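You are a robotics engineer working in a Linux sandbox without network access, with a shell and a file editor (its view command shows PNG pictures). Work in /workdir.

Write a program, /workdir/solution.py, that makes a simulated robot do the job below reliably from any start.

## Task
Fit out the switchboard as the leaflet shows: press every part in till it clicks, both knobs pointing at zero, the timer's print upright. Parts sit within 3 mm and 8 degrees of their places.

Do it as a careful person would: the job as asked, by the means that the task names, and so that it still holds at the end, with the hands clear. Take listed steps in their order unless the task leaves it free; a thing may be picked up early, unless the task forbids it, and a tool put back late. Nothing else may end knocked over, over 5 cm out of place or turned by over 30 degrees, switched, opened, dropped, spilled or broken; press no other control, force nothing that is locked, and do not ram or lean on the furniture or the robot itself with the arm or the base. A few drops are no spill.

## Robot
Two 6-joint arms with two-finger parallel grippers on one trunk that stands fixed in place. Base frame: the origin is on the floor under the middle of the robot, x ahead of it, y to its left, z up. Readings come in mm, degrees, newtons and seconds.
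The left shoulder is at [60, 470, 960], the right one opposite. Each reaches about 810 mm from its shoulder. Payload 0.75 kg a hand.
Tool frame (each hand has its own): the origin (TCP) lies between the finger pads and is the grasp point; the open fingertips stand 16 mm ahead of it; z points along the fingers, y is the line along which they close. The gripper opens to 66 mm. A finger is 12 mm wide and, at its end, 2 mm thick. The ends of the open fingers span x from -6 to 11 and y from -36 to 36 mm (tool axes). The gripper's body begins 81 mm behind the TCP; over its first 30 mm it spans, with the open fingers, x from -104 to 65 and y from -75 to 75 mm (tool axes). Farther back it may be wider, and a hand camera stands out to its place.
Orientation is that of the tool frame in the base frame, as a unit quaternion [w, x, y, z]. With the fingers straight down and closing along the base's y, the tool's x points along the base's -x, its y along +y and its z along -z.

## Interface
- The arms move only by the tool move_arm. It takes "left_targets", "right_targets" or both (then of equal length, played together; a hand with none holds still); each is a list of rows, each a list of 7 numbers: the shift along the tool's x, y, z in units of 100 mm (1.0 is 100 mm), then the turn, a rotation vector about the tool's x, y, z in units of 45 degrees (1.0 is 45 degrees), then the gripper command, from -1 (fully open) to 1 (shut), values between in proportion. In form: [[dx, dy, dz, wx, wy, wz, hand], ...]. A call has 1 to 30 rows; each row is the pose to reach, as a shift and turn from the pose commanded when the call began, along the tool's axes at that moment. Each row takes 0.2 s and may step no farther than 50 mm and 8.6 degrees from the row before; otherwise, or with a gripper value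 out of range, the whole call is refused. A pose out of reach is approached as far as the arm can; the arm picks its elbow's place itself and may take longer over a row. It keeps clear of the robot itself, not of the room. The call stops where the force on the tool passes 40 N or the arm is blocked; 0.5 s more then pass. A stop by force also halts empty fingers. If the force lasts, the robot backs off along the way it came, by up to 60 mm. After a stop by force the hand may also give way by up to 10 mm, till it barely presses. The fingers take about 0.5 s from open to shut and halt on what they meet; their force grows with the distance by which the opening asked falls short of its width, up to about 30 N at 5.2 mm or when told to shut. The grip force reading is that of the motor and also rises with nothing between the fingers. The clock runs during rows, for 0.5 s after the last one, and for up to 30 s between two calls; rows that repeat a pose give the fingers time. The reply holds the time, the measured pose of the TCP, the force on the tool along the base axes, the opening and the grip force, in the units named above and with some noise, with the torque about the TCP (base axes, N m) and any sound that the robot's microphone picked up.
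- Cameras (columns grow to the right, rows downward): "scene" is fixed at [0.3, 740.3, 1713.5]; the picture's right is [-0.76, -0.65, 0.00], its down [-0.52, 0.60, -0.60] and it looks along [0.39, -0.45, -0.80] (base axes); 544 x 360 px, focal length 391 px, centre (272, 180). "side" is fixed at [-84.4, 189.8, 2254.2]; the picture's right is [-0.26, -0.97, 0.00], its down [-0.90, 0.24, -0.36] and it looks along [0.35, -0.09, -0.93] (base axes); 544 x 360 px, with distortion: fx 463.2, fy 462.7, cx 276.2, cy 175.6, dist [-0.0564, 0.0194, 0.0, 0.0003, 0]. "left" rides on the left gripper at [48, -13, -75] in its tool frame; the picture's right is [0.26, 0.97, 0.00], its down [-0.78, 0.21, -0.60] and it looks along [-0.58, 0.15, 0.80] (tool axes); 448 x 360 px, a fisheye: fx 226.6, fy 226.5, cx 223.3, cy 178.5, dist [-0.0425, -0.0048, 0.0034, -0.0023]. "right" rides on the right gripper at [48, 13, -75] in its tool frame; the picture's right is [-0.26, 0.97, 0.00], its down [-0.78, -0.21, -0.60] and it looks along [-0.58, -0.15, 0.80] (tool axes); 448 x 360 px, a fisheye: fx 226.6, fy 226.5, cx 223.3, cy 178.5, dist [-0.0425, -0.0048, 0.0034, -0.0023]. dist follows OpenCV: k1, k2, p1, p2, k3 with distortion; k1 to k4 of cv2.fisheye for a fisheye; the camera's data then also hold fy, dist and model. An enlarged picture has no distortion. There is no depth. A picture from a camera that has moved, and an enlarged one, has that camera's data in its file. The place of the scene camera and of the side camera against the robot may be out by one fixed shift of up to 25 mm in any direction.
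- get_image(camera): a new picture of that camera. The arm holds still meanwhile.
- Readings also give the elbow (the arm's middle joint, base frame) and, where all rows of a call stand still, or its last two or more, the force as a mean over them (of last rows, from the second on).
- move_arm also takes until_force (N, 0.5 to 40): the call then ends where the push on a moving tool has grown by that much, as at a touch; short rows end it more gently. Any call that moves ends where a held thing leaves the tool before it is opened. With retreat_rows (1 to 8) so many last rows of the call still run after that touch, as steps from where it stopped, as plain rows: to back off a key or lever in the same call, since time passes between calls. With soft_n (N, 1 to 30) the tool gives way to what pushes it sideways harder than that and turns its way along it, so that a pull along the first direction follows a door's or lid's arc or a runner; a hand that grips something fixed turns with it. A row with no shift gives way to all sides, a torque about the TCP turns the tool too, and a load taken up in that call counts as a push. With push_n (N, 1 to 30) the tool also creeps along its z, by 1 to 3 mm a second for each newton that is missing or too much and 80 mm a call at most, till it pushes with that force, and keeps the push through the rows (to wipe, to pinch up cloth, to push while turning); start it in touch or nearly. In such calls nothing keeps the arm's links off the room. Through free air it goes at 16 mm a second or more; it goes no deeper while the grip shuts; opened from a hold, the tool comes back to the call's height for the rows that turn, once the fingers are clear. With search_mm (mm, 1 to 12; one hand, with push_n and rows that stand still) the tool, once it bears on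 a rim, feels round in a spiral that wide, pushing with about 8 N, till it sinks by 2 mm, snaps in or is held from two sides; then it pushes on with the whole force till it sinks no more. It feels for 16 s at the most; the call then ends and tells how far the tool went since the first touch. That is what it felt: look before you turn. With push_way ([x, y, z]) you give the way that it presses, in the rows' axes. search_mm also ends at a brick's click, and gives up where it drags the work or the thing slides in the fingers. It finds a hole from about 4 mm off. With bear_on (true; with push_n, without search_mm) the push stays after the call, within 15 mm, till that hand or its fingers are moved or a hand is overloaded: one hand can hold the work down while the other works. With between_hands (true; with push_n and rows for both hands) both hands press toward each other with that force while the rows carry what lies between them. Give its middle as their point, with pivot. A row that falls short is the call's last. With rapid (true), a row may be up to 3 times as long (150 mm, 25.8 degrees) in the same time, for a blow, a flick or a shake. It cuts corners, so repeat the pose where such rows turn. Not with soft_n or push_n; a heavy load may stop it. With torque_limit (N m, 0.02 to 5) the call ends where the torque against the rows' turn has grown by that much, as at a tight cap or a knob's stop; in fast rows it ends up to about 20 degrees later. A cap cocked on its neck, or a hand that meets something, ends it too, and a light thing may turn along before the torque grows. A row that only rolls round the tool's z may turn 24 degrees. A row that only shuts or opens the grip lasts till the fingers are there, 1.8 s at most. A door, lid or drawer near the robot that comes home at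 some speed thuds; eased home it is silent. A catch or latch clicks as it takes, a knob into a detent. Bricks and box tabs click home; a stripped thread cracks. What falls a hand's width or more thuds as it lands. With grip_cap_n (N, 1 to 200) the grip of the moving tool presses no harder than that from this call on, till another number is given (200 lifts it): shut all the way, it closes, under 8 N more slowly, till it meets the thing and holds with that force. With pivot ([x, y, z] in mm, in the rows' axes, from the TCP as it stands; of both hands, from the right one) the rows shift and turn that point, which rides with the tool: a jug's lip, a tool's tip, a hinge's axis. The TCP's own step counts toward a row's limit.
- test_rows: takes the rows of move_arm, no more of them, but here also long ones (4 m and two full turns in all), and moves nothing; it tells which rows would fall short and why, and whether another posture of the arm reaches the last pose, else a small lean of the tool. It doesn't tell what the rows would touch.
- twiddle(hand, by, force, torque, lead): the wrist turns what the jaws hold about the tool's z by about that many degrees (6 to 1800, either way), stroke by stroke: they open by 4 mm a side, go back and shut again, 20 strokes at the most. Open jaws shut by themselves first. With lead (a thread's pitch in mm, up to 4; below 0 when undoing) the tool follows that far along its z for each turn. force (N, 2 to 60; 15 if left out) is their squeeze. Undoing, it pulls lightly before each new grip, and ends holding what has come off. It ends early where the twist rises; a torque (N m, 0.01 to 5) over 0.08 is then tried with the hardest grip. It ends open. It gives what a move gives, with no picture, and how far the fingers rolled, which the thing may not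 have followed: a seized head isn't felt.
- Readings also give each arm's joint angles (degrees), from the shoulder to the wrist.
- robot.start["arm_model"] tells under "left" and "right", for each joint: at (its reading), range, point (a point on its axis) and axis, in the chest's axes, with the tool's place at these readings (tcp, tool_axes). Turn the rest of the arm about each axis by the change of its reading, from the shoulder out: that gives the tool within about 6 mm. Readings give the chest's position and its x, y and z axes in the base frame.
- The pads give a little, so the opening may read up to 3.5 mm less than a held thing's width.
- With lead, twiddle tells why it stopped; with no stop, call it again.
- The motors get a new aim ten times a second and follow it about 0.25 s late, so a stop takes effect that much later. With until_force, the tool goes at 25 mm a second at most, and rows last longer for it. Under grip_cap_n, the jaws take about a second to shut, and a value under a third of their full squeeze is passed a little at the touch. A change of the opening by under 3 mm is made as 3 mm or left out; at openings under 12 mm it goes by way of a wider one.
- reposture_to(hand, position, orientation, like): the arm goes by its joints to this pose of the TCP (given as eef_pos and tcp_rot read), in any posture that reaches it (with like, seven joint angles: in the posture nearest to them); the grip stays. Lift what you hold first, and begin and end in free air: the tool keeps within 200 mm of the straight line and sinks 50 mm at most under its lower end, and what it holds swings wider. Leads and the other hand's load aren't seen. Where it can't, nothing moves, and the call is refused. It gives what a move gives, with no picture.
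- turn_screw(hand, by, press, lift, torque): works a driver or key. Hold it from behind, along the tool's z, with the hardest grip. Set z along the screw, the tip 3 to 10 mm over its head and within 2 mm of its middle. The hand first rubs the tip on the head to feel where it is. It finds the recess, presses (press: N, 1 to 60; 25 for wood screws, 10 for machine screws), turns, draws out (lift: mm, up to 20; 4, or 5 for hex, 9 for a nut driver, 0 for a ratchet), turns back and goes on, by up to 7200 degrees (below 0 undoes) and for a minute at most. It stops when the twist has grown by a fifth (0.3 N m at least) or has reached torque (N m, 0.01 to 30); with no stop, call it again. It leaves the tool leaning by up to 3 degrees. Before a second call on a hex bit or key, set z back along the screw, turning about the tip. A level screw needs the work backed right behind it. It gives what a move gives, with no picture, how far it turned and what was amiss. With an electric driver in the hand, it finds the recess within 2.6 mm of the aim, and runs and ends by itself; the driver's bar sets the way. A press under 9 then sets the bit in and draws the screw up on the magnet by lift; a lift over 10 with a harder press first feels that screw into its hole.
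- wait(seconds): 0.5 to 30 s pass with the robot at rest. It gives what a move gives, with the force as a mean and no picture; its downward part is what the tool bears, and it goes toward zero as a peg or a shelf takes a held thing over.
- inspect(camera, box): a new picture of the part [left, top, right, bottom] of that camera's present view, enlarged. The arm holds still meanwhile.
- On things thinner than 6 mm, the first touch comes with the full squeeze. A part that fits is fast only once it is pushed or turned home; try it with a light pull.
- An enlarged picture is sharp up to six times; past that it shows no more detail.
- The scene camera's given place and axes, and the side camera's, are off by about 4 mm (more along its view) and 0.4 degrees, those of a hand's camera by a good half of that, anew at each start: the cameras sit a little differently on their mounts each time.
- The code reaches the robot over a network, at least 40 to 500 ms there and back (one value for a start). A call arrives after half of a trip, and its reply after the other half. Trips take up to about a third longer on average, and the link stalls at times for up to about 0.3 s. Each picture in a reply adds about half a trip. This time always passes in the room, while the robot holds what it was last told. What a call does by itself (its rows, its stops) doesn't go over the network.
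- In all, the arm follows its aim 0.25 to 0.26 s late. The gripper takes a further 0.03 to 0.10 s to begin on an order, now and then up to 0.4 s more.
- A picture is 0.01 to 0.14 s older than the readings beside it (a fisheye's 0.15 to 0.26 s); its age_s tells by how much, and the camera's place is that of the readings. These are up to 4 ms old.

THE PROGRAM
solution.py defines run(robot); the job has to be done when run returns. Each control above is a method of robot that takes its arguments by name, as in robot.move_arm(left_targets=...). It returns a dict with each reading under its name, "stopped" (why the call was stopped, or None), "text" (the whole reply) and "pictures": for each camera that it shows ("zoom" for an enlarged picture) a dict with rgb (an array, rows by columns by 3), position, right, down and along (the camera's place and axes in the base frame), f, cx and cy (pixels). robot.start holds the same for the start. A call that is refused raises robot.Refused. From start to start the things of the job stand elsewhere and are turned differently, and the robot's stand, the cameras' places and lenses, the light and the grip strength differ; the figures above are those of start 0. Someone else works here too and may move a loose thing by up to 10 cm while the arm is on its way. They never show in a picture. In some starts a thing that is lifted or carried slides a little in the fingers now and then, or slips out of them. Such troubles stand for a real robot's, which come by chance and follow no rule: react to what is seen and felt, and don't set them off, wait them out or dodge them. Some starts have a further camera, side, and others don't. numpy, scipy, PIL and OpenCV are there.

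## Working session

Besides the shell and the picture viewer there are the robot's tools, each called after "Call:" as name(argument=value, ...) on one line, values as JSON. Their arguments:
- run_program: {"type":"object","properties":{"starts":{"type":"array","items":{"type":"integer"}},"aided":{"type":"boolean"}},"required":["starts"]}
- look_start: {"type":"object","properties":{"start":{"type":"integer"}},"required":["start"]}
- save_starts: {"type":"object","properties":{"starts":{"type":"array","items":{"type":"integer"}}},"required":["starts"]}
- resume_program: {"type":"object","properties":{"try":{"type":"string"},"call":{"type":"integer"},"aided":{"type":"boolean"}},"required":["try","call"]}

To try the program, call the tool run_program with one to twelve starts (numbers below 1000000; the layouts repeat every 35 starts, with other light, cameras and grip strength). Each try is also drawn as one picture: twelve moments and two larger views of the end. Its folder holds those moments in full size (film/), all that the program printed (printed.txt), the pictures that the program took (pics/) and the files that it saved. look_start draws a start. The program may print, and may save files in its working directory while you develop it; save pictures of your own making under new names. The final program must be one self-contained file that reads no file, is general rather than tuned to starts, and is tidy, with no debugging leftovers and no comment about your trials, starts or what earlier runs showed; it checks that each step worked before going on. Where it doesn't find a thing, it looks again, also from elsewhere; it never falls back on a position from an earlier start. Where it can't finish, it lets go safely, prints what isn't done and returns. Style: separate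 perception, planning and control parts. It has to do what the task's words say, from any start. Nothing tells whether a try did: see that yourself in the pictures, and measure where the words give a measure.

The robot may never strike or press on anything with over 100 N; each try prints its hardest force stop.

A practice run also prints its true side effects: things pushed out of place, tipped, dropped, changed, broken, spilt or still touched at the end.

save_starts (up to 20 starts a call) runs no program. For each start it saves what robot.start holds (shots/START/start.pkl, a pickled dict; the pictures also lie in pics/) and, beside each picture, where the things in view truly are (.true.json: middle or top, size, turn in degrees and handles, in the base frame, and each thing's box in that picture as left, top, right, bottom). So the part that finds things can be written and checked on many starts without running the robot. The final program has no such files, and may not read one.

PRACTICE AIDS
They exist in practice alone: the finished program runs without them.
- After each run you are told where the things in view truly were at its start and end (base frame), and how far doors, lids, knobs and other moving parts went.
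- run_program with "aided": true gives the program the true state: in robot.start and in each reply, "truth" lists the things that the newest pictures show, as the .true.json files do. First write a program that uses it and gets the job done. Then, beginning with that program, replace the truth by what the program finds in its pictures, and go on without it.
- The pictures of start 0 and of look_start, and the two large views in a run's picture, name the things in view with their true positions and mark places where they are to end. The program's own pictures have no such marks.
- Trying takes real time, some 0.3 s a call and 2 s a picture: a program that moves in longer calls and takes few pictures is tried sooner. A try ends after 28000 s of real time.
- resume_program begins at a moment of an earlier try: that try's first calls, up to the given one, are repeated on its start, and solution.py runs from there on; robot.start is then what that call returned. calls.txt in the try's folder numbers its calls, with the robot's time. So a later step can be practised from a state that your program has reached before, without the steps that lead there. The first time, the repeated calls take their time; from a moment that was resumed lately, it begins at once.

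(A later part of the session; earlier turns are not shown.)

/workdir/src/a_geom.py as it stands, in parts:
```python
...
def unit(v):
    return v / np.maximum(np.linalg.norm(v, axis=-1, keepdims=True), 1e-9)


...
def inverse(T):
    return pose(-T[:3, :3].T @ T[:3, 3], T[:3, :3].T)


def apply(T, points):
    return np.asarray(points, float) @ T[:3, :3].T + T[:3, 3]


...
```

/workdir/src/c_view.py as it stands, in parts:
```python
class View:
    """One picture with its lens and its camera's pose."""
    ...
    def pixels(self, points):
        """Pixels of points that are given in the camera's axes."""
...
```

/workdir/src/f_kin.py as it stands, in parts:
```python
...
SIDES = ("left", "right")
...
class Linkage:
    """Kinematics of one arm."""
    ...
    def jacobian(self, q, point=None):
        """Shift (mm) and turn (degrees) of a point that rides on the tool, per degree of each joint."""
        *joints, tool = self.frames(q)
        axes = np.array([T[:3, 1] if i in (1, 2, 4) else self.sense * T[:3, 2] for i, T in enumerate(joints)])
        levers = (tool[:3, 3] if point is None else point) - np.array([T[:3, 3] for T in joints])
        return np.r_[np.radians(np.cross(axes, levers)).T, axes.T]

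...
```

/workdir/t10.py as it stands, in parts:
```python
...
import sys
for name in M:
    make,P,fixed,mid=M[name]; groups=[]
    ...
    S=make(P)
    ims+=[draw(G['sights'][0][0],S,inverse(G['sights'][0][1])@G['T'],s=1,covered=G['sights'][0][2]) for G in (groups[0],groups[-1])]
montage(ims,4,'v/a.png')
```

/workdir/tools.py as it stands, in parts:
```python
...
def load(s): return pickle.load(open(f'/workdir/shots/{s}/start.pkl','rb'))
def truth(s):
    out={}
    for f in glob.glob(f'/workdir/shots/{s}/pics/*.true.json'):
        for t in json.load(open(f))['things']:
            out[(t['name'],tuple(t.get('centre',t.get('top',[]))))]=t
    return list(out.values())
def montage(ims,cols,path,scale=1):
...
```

View /workdir/v/a.png

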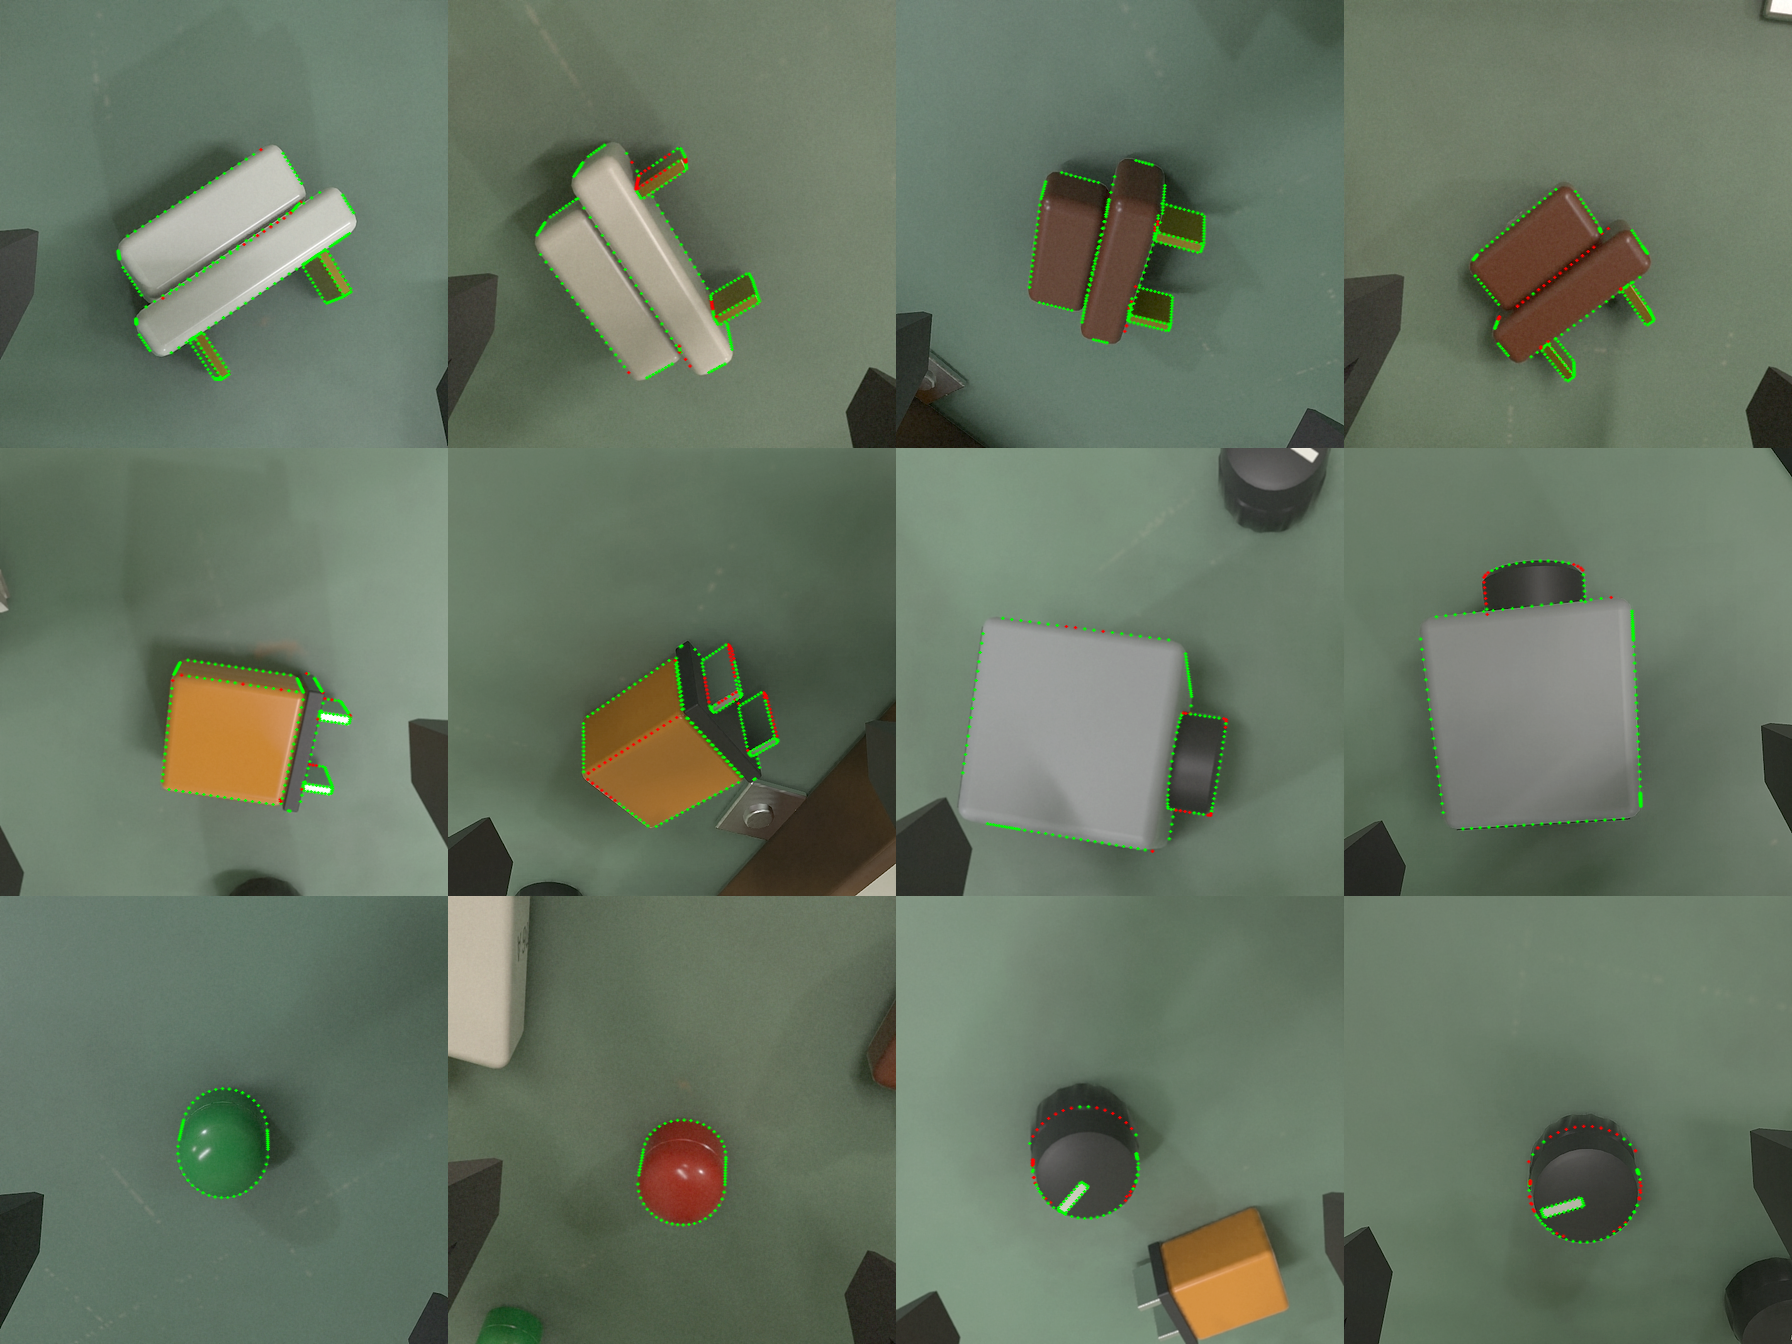

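```bash
cd /workdir && cat > t9.py <<'EOF'
from dev import *
D=[e for s in (8,25) for e in pickle.load(open(f'runs/011_start{s}/D.pkl','rb')) if e[0]=='part']
ims=[]
for _,t,fish,zoom,cam,mount,B in D:
    if 'knob' in t['name'] or 'lens' in t['name']:
        v=View(zoom); u=v.pixels(apply(inverse(cam),[t['centre']]))[0].astype(int)
        d=unit(cam[:3,3]-t['centre'])[2]
        im=v.rgb[max(u[1]-110,0):u[1]+110,max(u[0]-110,0):u[0]+110]
        ims.append((d,'knob' in t['name'],(255*(im/255)**.55).astype(np.uint8)))
k=sorted([i for i in ims if i[1]],key=lambda i:i[0]); l=sorted([i for i in ims if not i[1]],key=lambda i:i[0])
print([round(i[0],2) for i in k],[round(i[0],2) for i in l])
montage([i[2] for i in k[:4]+k[-2:]+l[:2]],4,'v/a.png',2)
EOF
python t9.py; ls runs/006_*/pics | head -50
```

```text
[np.float64(0.77), np.float64(0.8), np.float64(0.81), np.float64(0.81), np.float64(0.9), np.float64(0.92), np.float64(0.94), np.float64(0.95), np.float64(0.96), np.float64(0.98), np.float64(0.99), np.float64(0.99), np.float64(0.99), np.float64(1.0), np.float64(1.0), np.float64(1.0)] [np.float64(0.71), np.float64(0.81), np.float64(0.9), np.float64(0.96), np.float64(0.97), np.float64(0.99), np.float64(0.99), np.float64(0.99)]
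runs/006_start25/pics:
000_left.json
000_left.png
000_right.json
000_right.png
000_scene.json
000_scene.png
000_side.json
000_side.png
004_side.json
004_side.png
005_zoom.json
005_zoom.png
006_zoom.json
006_zoom.png
007_zoom.json
007_zoom.png
008_zoom.json
008_zoom.png
009_zoom.json
009_zoom.png
010_zoom.json
010_zoom.png
011_zoom.json
011_zoom.png
012_zoom.json
012_zoom.png
013_zoom.json
013_zoom.png
014_zoom.json
014_zoom.png
015_zoom.json
015_zoom.png
016_zoom.json
016_zoom.png
017_scene.json
017_scene.png
018_zoom.json
018_zoom.png
019_zoom.json
019_zoom.png
020_zoom.json
020_zoom.png
021_zoom.json
021_zoom.png
022_zoom.json
022_zoom.png
023_zoom.json
023_zoom.png
024_zoom.json
```

View /workdir/v/a.png

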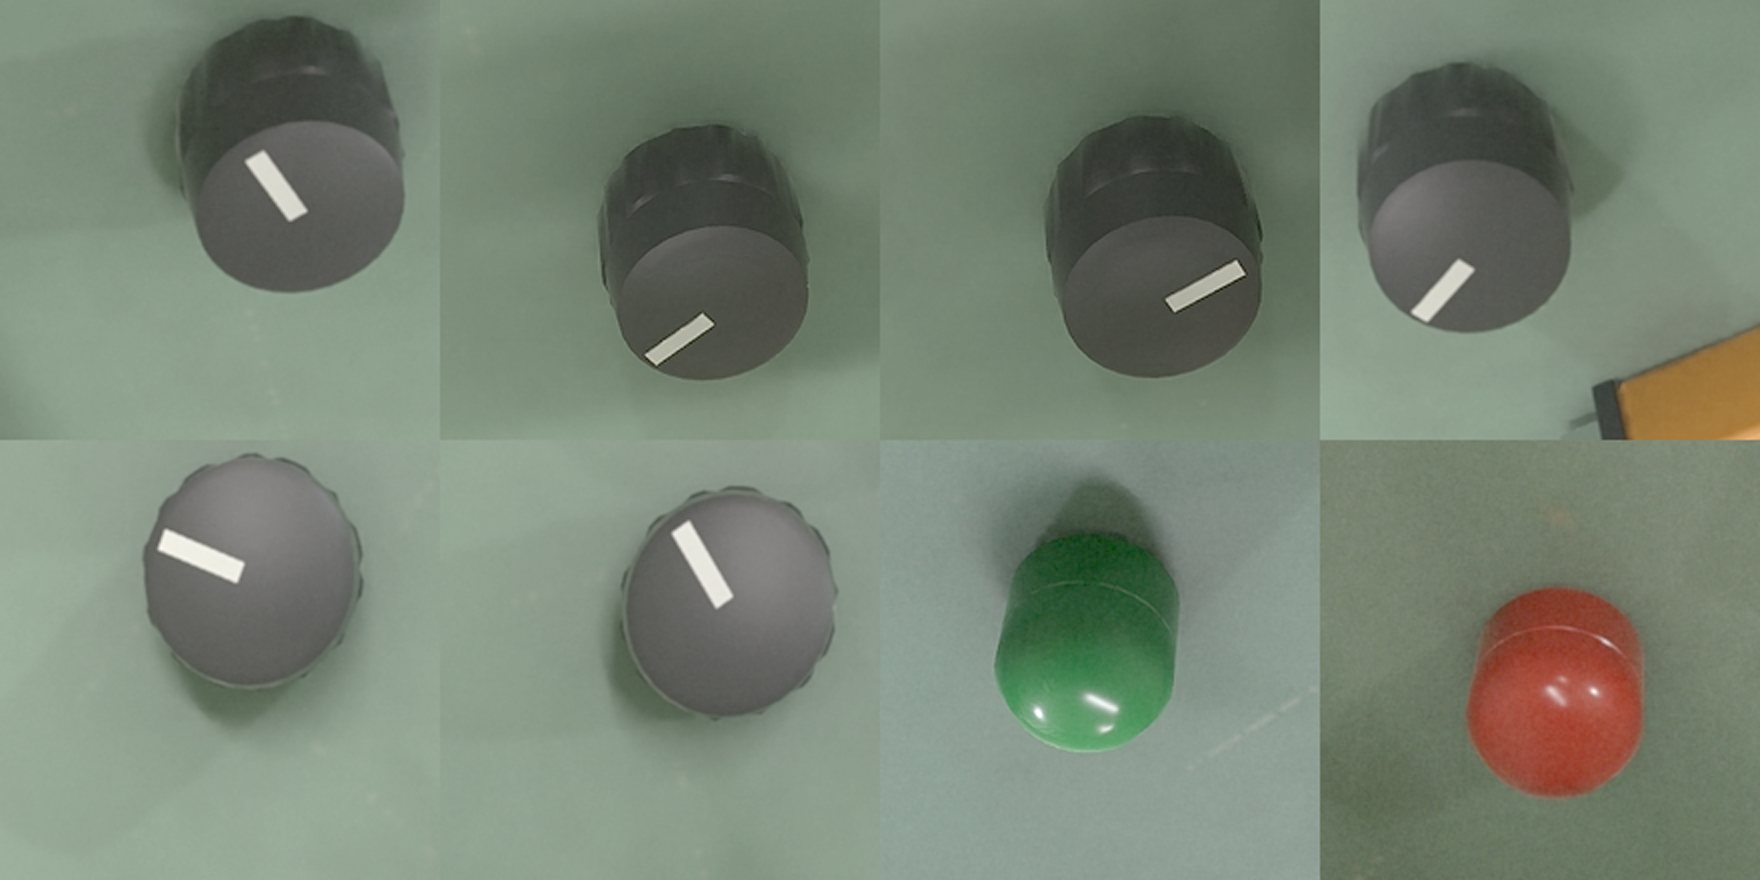

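```bash
cd /workdir && sed -i "s/^for name in M:/M={'knob':(knob,dict(R=13.7,h1=12,r1=.5,R2=12.5,H=20,r=.2,px=6,pl=10,pw=2.5),['R','r1','r','h1'],10)}\nfor name in M:/; s/for G in (groups\[0\],groups\[-1\])/for G in groups[::2]/" t10.py && OMP_NUM_THREADS=1 python t10.py | grep -v "max step"
cat > t11.py <<'EOF'
from dev import *
for s in (8,25):
    st=load(s)
    D=[e for e in pickle.load(open(f'runs/011_start{s}/D.pkl','rb')) if e[0]!='part']
    for side,aim,q,sg,W in D:
        L=Linkage(st['arm_model'][side],np.array([0,0,960.]))
        J=L.jacobian(q); tau=np.degrees(J[:3].T@W[:3])/1000+J[3:].T@W[3:]
        print(s,side[0],np.round(q).astype(int),sg,q-aim,tau)
EOF
python t11.py
```

```text
knob 120 0.49 [  0.41  -9.75  -1.98  -0.04  -0.44 -26.54]
knob 80 0.58 [ 6.64 -7.44 -1.96  0.14 -0.15  8.05]
knob 60 0.65 [ 9.18 -4.88 -1.85 -0.26 -0.11 29.12]
knob 100 0.66 [ 3.73 -9.91 -2.91 -0.22  0.18 -9.91]
knob 80 0.68 [  2.62 -10.4   -1.22  -0.03  -0.21  10.69]
knob 60 0.72 [ 5.69 -9.21 -2.03 -0.08  0.11 30.5 ]
knob 200 0.12 [-0.09  0.25  1.25  0.02  0.2  -0.07]
knob 80 0.12 [ 2.11  2.63 -0.98 -0.01  0.06 -6.45]
knob 60 0.51 [ 6.41 -5.74  0.19 -0.22  0.28 24.29]
knob 60 0.57 [ 6.28 -4.76  1.45 -0.29  0.11 27.75]
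knob 80 0.61 [ 5.18 -5.57  1.86 -0.18 -0.23  8.1 ]
knob 80 0.69 [ 3.5  -6.22  1.69 -0.02  0.25 10.09]
knob 60 0.77 [-4.81  5.8   2.27 -0.14 -0.12 30.8 ]
knob 100 0.69 [ 0.46  7.52  1.94 -0.1   0.04 -9.29]
knob 80 0.50 [-2.16  7.6   1.43  0.05 -0.23 14.45]
knob 80 0.62 [-2.88  7.23  1.91  0.15 -0.31 13.59]
knob R=13.70 h1=12.00 r1=0.50 R2=13.07 H=20.49 r=0.20 px=6.34 pl=10.41 pw=2.50
8 l [  30   34   92  -15   23 -157] [ 1 -1  1 -1  1 -1] [-0.22  2.67 -0.24  0.44  0.17  0.  ] [ 0.2   1.   -2.05  0.05 -1.41  0.09]
8 l [  31   37   89  -15   29 -154] [-1  1 -1  1 -1  1] [ 0.29  0.41  0.49 -0.2   0.62 -0.12] [-0.21  0.33  2.63  0.08  1.62 -0.02]
8 l [ 22  51  54  14  68 111] [ 1 -1 -1  1  1 -1] [-0.15  3.16  0.35 -0.24 -0.05  0.34] [ 0.    3.42  1.86 -0.28  0.02 -0.01]
8 l [ 21  49  61  17  61 115] [ 1  1  1  1 -1  1] [-0.3   0.57 -0.14  0.01  0.23 -0.34] [-0.27 -1.46 -1.02  0.01 -0.21 -0.01]
8 l [ 32  13 119   6  42 128] [-1 -1  1  1  1  1] [ 0.22  1.75 -0.13 -0.11 -0.1  -0.22] [ 0.11  0.23 -1.97 -0.01 -1.38 -0.09]
8 l [ 31  10 131  10  26 153] [-1  1 -1  1  1 -1] [-0.06 -0.19  0.86  0.28 -0.21 -0.61] [ 0.57  0.54  2.44 -0.03  1.07 -0.06]
8 l [20 36 89 21 80 24] [ 1 -1  1  1 -1 -1] [-0.08  2.28  0.1  -0.24 -0.14  0.51] [-0.94 -0.31 -3.04  0.07 -1.92 -0.03]
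8 l [  29   18  116    9   46 -105] [ 1  1  1  1  1 -1] [ 0.01 -0.12  0.43 -0.44 -0.58  0.38] [-0.06 -1.05 -1.08  0.04 -0.32  0.  ]
8 l [ 29  19 116  18  25 -38] [-1 -1 -1 -1 -1 -1] [ 0.04  2.13  0.4   0.1   0.6  -0.27] [ 0.86  2.36  1.76 -0.01  0.62 -0.04]
8 l [ 27  61  42  12 104  15] [-1  1  1 -1  1  1] [ 0.24  0.75 -0.24  0.14  0.17 -0.15] [-0.38 -1.8  -1.82  0.12 -0.79 -0.02]
8 l [ 33  39  75   0  74 -12] [ 1 -1  1  1  1 -1] [-0.09  2.62 -0.11 -0.3  -0.19  0.22] [-0.02 -0.2  -3.34 -0.07 -2.69 -0.01]
8 l [ 38  50  62  -8  88 -31] [1 1 1 1 1 1] [-0.22  0.55 -0.05 -0.11 -0.05 -0.03] [ 0.21 -0.53  0.03 -0.01  0.24  0.03]
8 l [ 15  24 103   8  46 -44] [ 1 -1 -1  1 -1  1] [ 0.03  2.23  0.46 -0.48  0.55  0.1 ] [-0.25  2.16  1.23 -0.18  0.19 -0.02]
8 l [15 31 93  5 56 70] [1 1 1 1 1 1] [-0.21  0.36 -0.27 -0.14 -0.1  -0.23] [ 0.09 -1.31 -1.08 -0.01 -0.41 -0.04]
8 l [10 30 93 16 58 68] [ 1 -1 -1 -1  1  1] [-0.32  2.43  0.62  0.31  0.04 -0.49] [-0.09  2.47  1.35 -0.18 -0.23  0.02]
8 l [   9   48   66   16   86 -153] [1 1 1 1 1 1] [-0.25  0.37  0.16 -0.22 -0.07 -0.13] [ 0.32  0.09  1.52 -0.12  1.11  0.  ]
8 r [  15   41   72    1   58 -157] [-1 -1  1 -1  1  1] [ 0.08  2.53  0.42  0.24 -0.43 -0.53] [-0.36 -0.14 -3.43  0.   -2.78  0.05]
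8 r [ 29  48  69 -30  65 -71] [ 1  1 -1 -1  1 -1] [-0.05  0.47  0.69  0.36 -0.26  0.53] [-0.98  1.02  3.51  0.57  2.33  0.06]
8 r [-2 45 74 41 63 74] [-1 -1 -1  1 -1  1] [ 0.12  3.07  0.23 -0.29  0.51 -0.03] [ 0.1   1.93  0.57 -0.31 -0.29 -0.03]
8 r [  16   43   71   -1   60 -135] [-1  1  1 -1 -1  1] [ 0.22  0.11  0.39  0.03 -0.13 -0.14] [ 0.51 -2.04 -1.72  0.27 -0.44  0.07]
8 r [-15   6 141  58  37  53] [ 1 -1  1  1 -1 -1] [-0.04  1.51 -0.2  -0.21  0.19  0.01] [-0.79  0.47 -1.91  0.24 -1.07 -0.04]
8 r [  0   6 132  25  36  88] [-1  1  1  1 -1  1] [ 0.27  0.   -0.46 -0.61  0.27  0.56] [-0.29 -1.16 -1.08  0.12 -0.1   0.06]
8 r [ 12   6 128   3  40  15] [ 1 -1 -1 -1  1  1] [-0.22  1.89  0.59  0.61  0.04 -0.4 ] [-0.38  2.38  2.11 -0.08  0.2   0.08]
8 r [  21    2  141  -21   25 -115] [ 1  1 -1  1 -1 -1] [-0.35 -0.07  0.77  0.41 -0.   -0.69] [-0.13  0.26  2.47  0.07  1.35 -0.05]
8 r [ 27  29  98 -21  43  81] [-1 -1 -1 -1  1 -1] [-0.11  2.55  0.62  0.18 -0.04 -0.23] [ 0.46  1.36 -0.18  0.18 -0.45  0.04]
8 r [ 17  36  84   3  57 137] [ 1  1  1  1 -1 -1] [-0.18  0.32 -0.19 -0.07  0.3   0.25] [-0.09 -1.9  -1.69 -0.04 -0.37  0.01]
8 r [10 36 83 18 59 80] [ 1 -1  1  1 -1 -1] [-0.16  2.88 -0.43 -0.53  0.4   0.49] [-0.54  0.08 -3.23  0.1  -2.29 -0.04]
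8 r [ 5 31 99 36 44 88] [ 1  1  1  1 -1 -1] [-0.09 -0.1   0.39  0.02 -0.1  -0.21] [-0.45 -1.78 -1.71  0.21 -0.29 -0.04]
8 r [ 24  25 102 -14  55 -54] [ 1 -1  1  1  1  1] [-0.21  2.32 -0.07 -0.13 -0.43 -0.32] [ 0.61  0.1  -2.76 -0.09 -2.05 -0.04]
8 r [ 21  32  93  -7  65 -27] [ 1  1  1 -1 -1 -1] [-0.09  0.27  0.31  0.17 -0.32 -0.07] [ 0.03 -0.69  0.03  0.    0.25  0.05]
8 r [   9   22  106   12   50 -117] [ 1 -1 -1  1  1 -1] [-0.23  2.1   0.63 -0.22 -0.15  0.07] [-0.37  2.05  1.15 -0.35 -0.18 -0.03]
8 r [   1   23  112   29   46 -107] [ 1  1 -1  1 -1 -1] [-0.09  0.39  0.66 -0.22  0.34  0.04] [ 0.39  0.33  2.55 -0.37  1.53 -0.02]
25 l [  8  17 113   5  46 118] [ 1 -1  1 -1  1  1] [-0.12  1.98 -0.11  0.3  -0.34 -0.18] [-0.17  0.34 -2.27  0.03 -1.67 -0.  ]
25 l [-10  36  95  31  74  36] [ 1  1  1 -1 -1 -1] [-0.11  0.38 -0.08  0.17  0.09  0.12] [-0.5  -1.3  -1.07  0.33  0.06  0.06]
25 l [  7  17 114   7  46 107] [-1 -1  1 -1 -1  1] [ 0.22  2.1  -0.04 -0.03  0.04 -0.11] [ 0.19 -0.22 -2.94  0.23 -1.58 -0.  ]
25 l [  8  19 114   5  46 136] [-1  1  1 -1  1 -1] [ 0.02 -0.02  0.09  0.17 -0.17  0.16] [ 0.23 -1.44 -1.35  0.2  -0.37  0.06]
25 l [20 39 75  4 71  3] [ 1 -1  1 -1  1 -1] [-0.11  2.59  0.06  0.06  0.08  0.15] [-0.09  0.59 -0.73  0.01 -0.99  0.  ]
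25 l [12 34 89 21 57 79] [ 1  1  1 -1  1 -1] [ 0.02  0.18 -0.05 -0.32 -0.24  0.46] [-0.03 -0.97 -0.89  0.14 -0.36 -0.  ]
25 l [ 25  35  83  -5  63 -73] [ 1 -1  1 -1 -1  1] [-0.21  2.48 -0.1   0.43  0.14 -0.13] [ 0.26  0.06 -2.82  0.04 -2.02 -0.  ]
25 l [17 34 88 11 57 91] [-1  1  1  1 -1 -1] [ 0.04  0.19  0.19  0.07 -0.11 -0.19] [ 0.26 -2.01 -1.67  0.17 -0.28 -0.05]
25 l [ 20  49  56  -2  76 -70] [-1 -1 -1 -1  1  1] [ 0.23  2.52  0.59  0.    0.13 -0.1 ] [ 0.    0.13 -2.45  0.02 -2.29  0.  ]
25 l [ 16  40  78   8  53 154] [-1  1  1  1 -1 -1] [ 0.07  0.04  0.62  0.21 -0.37 -0.29] [ 0.4  -1.35 -1.25  0.14 -0.3  -0.01]
25 l [  23   36   83  -12   49 -128] [ 1 -1 -1 -1  1  1] [-0.23  2.41  0.91  0.31 -0.1  -0.36] [-0.51  2.38  1.32  0.02  0.05  0.  ]
25 l [ 25  43  73 -14  59  75] [ 1  1  1 -1  1 -1] [-0.17  0.42  0.04  0.36 -0.39  0.13] [-0.09 -1.45 -1.24 -0.12 -0.43  0.04]
25 r [29 38 81 16 70 57] [ 1 -1  1 -1 -1  1] [-0.25  2.63 -0.    0.19  0.09 -0.09] [-0.69 -0.24 -2.96  0.12 -2.04 -0.02]
25 r [21 49 70 30 84 48] [ 1  1  1 -1 -1  1] [-0.22  0.27  0.34 -0.13 -0.19 -0.48] [-0.91 -1.39 -1.04  0.1   0.04 -0.  ]
25 r [ 39  33  88  -1  62 142] [-1 -1 -1 -1  1 -1] [ 0.16  2.42  0.75 -0.   -0.22  0.11] [-0.3   2.03  0.66 -0.04 -0.54  0.  ]
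25 r [ 38  21 116   0  23  -2] [-1  1  1  1  1 -1] [ 0.09  0.09 -0.04 -0.09 -0.12  0.1 ] [-0.24 -1.26 -0.78 -0.09 -0.32 -0.05]
25 r [ 29  14 117 -10  53 122] [ 1 -1 -1 -1 -1 -1] [-0.07  2.09  0.36  0.15  0.26  0.08] [-0.16  1.71  0.67  0.11 -0.35  0.05]
25 r [ 18  24 107   7  65  22] [-1  1  1 -1  1 -1] [ 0.05  0.05  0.26  0.06 -0.59 -0.  ] [ 0.18 -1.01 -0.69  0.22 -0.13  0.06]
25 r [  31    7  129  -17   38 -113] [ 1 -1  1 -1 -1 -1] [-0.08  2.01 -0.29 -0.03  0.48  0.34] [ 0.43  0.32 -2.23 -0.02 -1.23  0.05]
25 r [ 39   9 133 -38  37 -83] [-1  1  1 -1 -1 -1] [ 0.12 -0.03 -0.21  0.14  0.44 -0.01] [ 0.01 -0.99 -1.12 -0.15 -0.04  0.04]
25 r [ 37  35  86 -18  46  50] [-1 -1 -1  1  1  1] [ 0.22  2.7   0.63 -0.33 -0.14  0.07] [ 0.69  2.48  1.12  0.25 -0.29 -0.06]
25 r [30 50 60  0 74 48] [ 1  1 -1 -1  1  1] [-0.14  0.56  0.4   0.26  0.02 -0.17] [-0.13  1.71  3.71  0.01  2.37 -0.01]
25 r [ 31  49  57  -1  77 -37] [ 1 -1  1  1 -1  1] [-0.18  3.22 -0.6   0.    0.78 -0.31] [ 0.36  0.18 -2.69  0.04 -2.54 -0.03]
25 r [27 47 64  8 70 98] [ 1  1  1 -1 -1 -1] [-0.14  0.35 -0.12  0.08  0.28  0.09] [-0.77 -1.37 -0.9  -0.1   0.    0.03]
25 r [17 37 83 17 64 76] [-1 -1  1  1 -1 -1] [ 0.18  2.55  0.05 -0.13  0.43 -0.  ] [-0.4   0.11 -2.59  0.23 -1.83  0.03]
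25 r [14 31 99 30 47 92] [ 1  1  1  1 -1 -1] [-0.06  0.3   0.18 -0.08 -0.12 -0.16] [-0.04 -1.22 -0.35 -0.03  0.04 -0.07]
25 r [ 31  24 108 -20  31  41] [-1 -1  1  1 -1  1] [ 0.02  2.18  0.01  0.32  0.48 -0.66] [ 0.5   1.02 -1.81 -0.08 -1.21 -0.04]
25 r [26 35 87  0 58  0] [-1  1 -1  1 -1  1] [ 0.01  0.32  0.62 -0.    0.23 -0.45] [ 0.33  0.07  2.26  0.09  1.69 -0.01]
```

View /workdir/v/a.png

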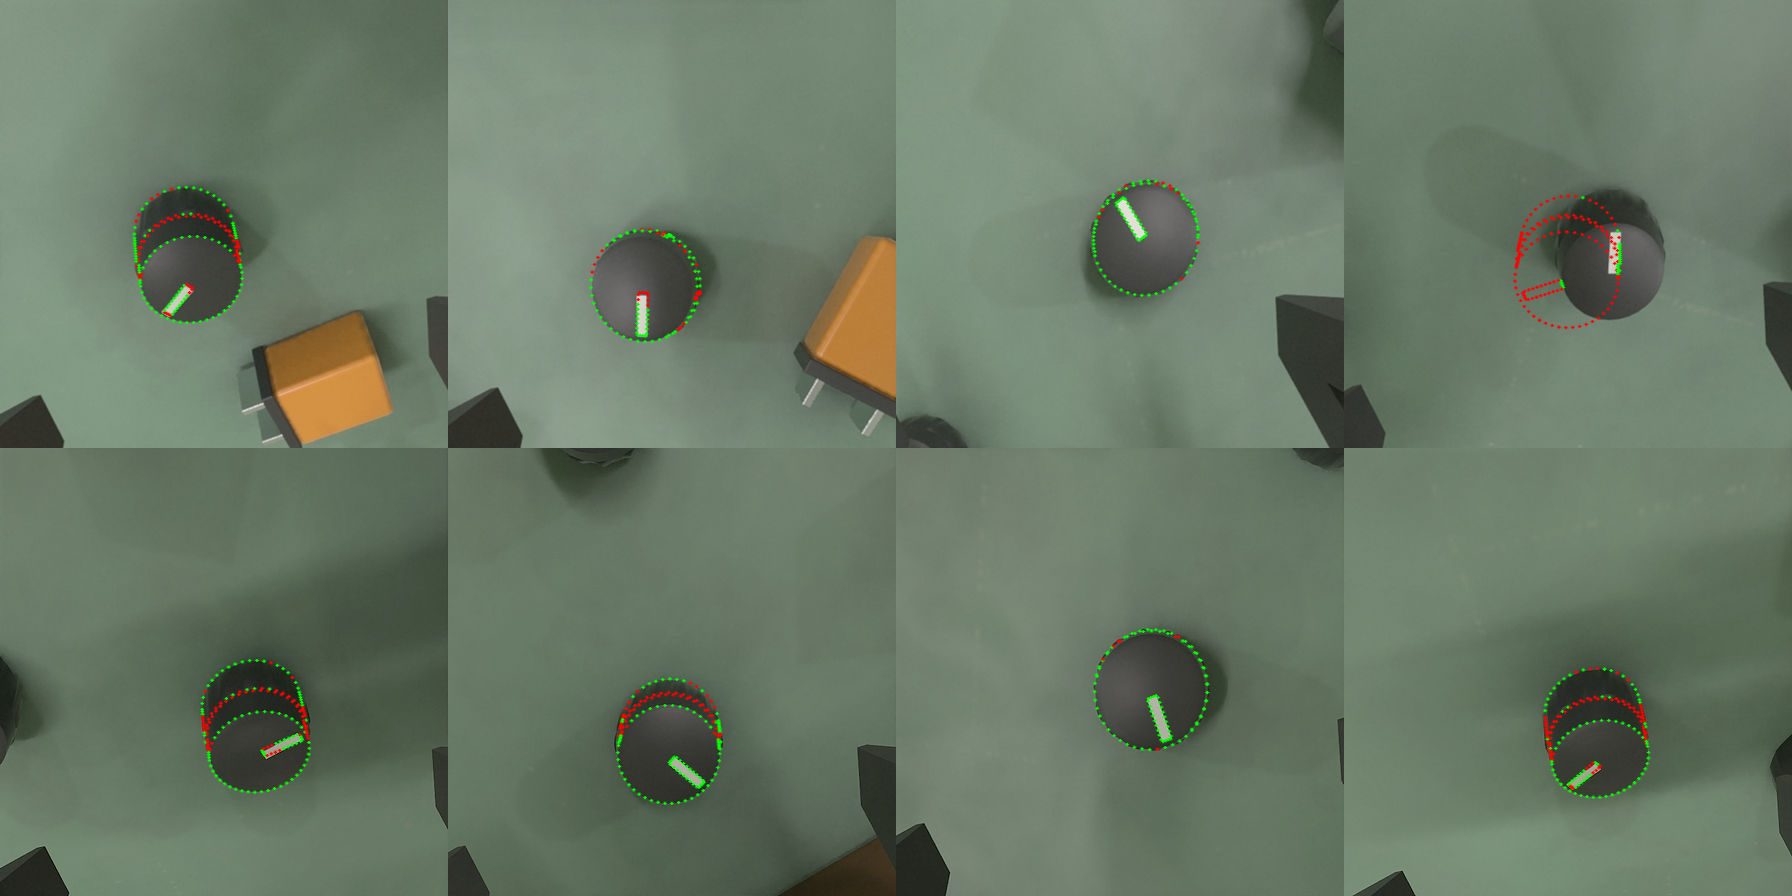

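```bash
cd /workdir && python - <<'EOF'
import re
s=open('t10.py').read()
s=re.sub(r"^M=\{'knob'.*$","M={'relay':(fuse,dict(L=30,W=23,bh=4,r=.6,h0=4,H=36,hl=28,hw=21,r2=1.2,ap=9,bl=8,bt=2,bw=17),['ap','r','h0'],14),'timer':(timer,dict(L=45,W=45,H=46,r=2.5,sr=11,bl=10),['W','r'],18)}",s,flags=re.M)
open('t10.py','w').write(s)
EOF
OMP_NUM_THREADS=1 python t10.py | grep "="
python - <<'EOF'
from dev import *
st=load(0)
for s in SIDES: print(np.array(st['arm_model'][s]['range']).T)
for s in range(35):
    t=truth(s); l=[x for x in t if 'leaf' in x['name']][0]
    B=pickle.load(open('boards.pkl','rb')); b=[B[k] for k in B if k[0]==s and k[1] in('side','scene')]
    b=max(b,key=lambda x:x[1])[0]
    print(s,np.round(b[:2,3]),np.round(np.array(l['centre'][:2])-b[:2,3]),l['yaw'],end=' | ')
print(set(x['name'] for s in range(35) for x in truth(s)))
EOF
```

```text
relay L=29.94 W=22.95 bh=4.56 r=0.60 h0=4.00 H=36.00 hl=28.92 hw=22.14 r2=2.06 ap=9.00 bl=7.72 bt=1.97 bw=17.12
timer L=46.02 W=45.00 H=46.04 r=2.50 sr=11.99 bl=10.83
[[-175. -104.    0.    2. -175. -105. -175.]
 [ 175.   70.    0.  178.  175.  126.  175.]]
[[-175. -104.    0.    2. -175. -105. -175.]
 [ 175.   70.    0.  178.  175.  126.  175.]]
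0 [508. -56.] [230. -75.] -94.0 | Traceback (most recent call last):
  File "<stdin>", line 5, in <module>
IndexError: list index out of range
```

```bash
cd /workdir && python - <<'EOF'
from dev import *
B=pickle.load(open('boards.pkl','rb'))
for s in range(35):
    t=truth(s); l=[x for x in t if 'leaf' in x['name']]
    b=[B[k] for k in B if k[0]==s and k[1] in('side','scene')] or [B[k] for k in B if k[0]==s]
    b=max(b,key=lambda x:x[1])[0]
    print(s,len(t),np.round(b[:2,3]),(np.round(np.array(l[0]['centre'][:2])-b[:2,3]),l[0]['yaw']) if l else None,end=' |\n')
print(set(x['name'] for s in range(35) for x in truth(s)))
EOF
cp runs/006_start25/pics/005_zoom.png v/b.png; ls runs
```

```text
0 12 [508. -56.] (array([230., -75.]), -94.0) |
1 11 [460.  52.] None |
2 12 [448.  45.] (array([299., -81.]), -94.0) |
3 11 [460. -53.] None |
4 12 [457.  40.] (array([303.,  -9.]), -94.0) |
5 11 [510.  -6.] None |
6 11 [460. -50.] None |
7 11 [ 457. -154.] None |
8 11 [456. -68.] None |
9 11 [501.  -7.] None |
10 11 [ 505. -109.] None |
11 12 [ 704. -241.] (array([ -2., 147.]), -91.0) |
12 12 [399. -15.] (array([309.,   6.]), -94.0) |
13 12 [ 454. -161.] (array([300., -33.]), -90.0) |
14 11 [ 557. -102.] None |
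15 11 [ 503. -161.] None |
16 12 [403. -12.] (array([305.,  54.]), -90.0) |
17 11 [464. -49.] None |
18 11 [512.   1.] None |
19 12 [456.  37.] (array([315., -73.]), -91.0) |
20 11 [456. -46.] None |
21 11 [456.  44.] None |
22 11 [360. 217.] None |
23 11 [503. 105.] None |
24 11 [448.  42.] None |
25 11 [461.  52.] None |
26 11 [448.  52.] None |
27 11 [508.   6.] None |
28 12 [455. 157.] (array([ 292., -125.]), -90.0) |
29 12 [447. -61.] (array([254., 119.]), -86.0) |
30 12 [ 462. -103.] (array([288., 116.]), -88.0) |
31 12 [454. -59.] (array([283.,  20.]), -92.0) |
32 12 [412.  90.] (array([307.,  24.]), -91.0) |
33 11 [ 456. -142.] None |
34 11 [509. -14.] None |
{'green lamp lens', 'yellow lamp lens', 'small fuse', 'porcelain fuse', 'heat knob', 'relay', 'switchboard leaflet', 'timer', 'red lamp lens'}
002_start1
004_start4
005_start4
006_start25
006_start3
006_start8
007_start3
007_start8
008_start8
009_start8
010_start3
010_start8
011_start25
011_start8
```

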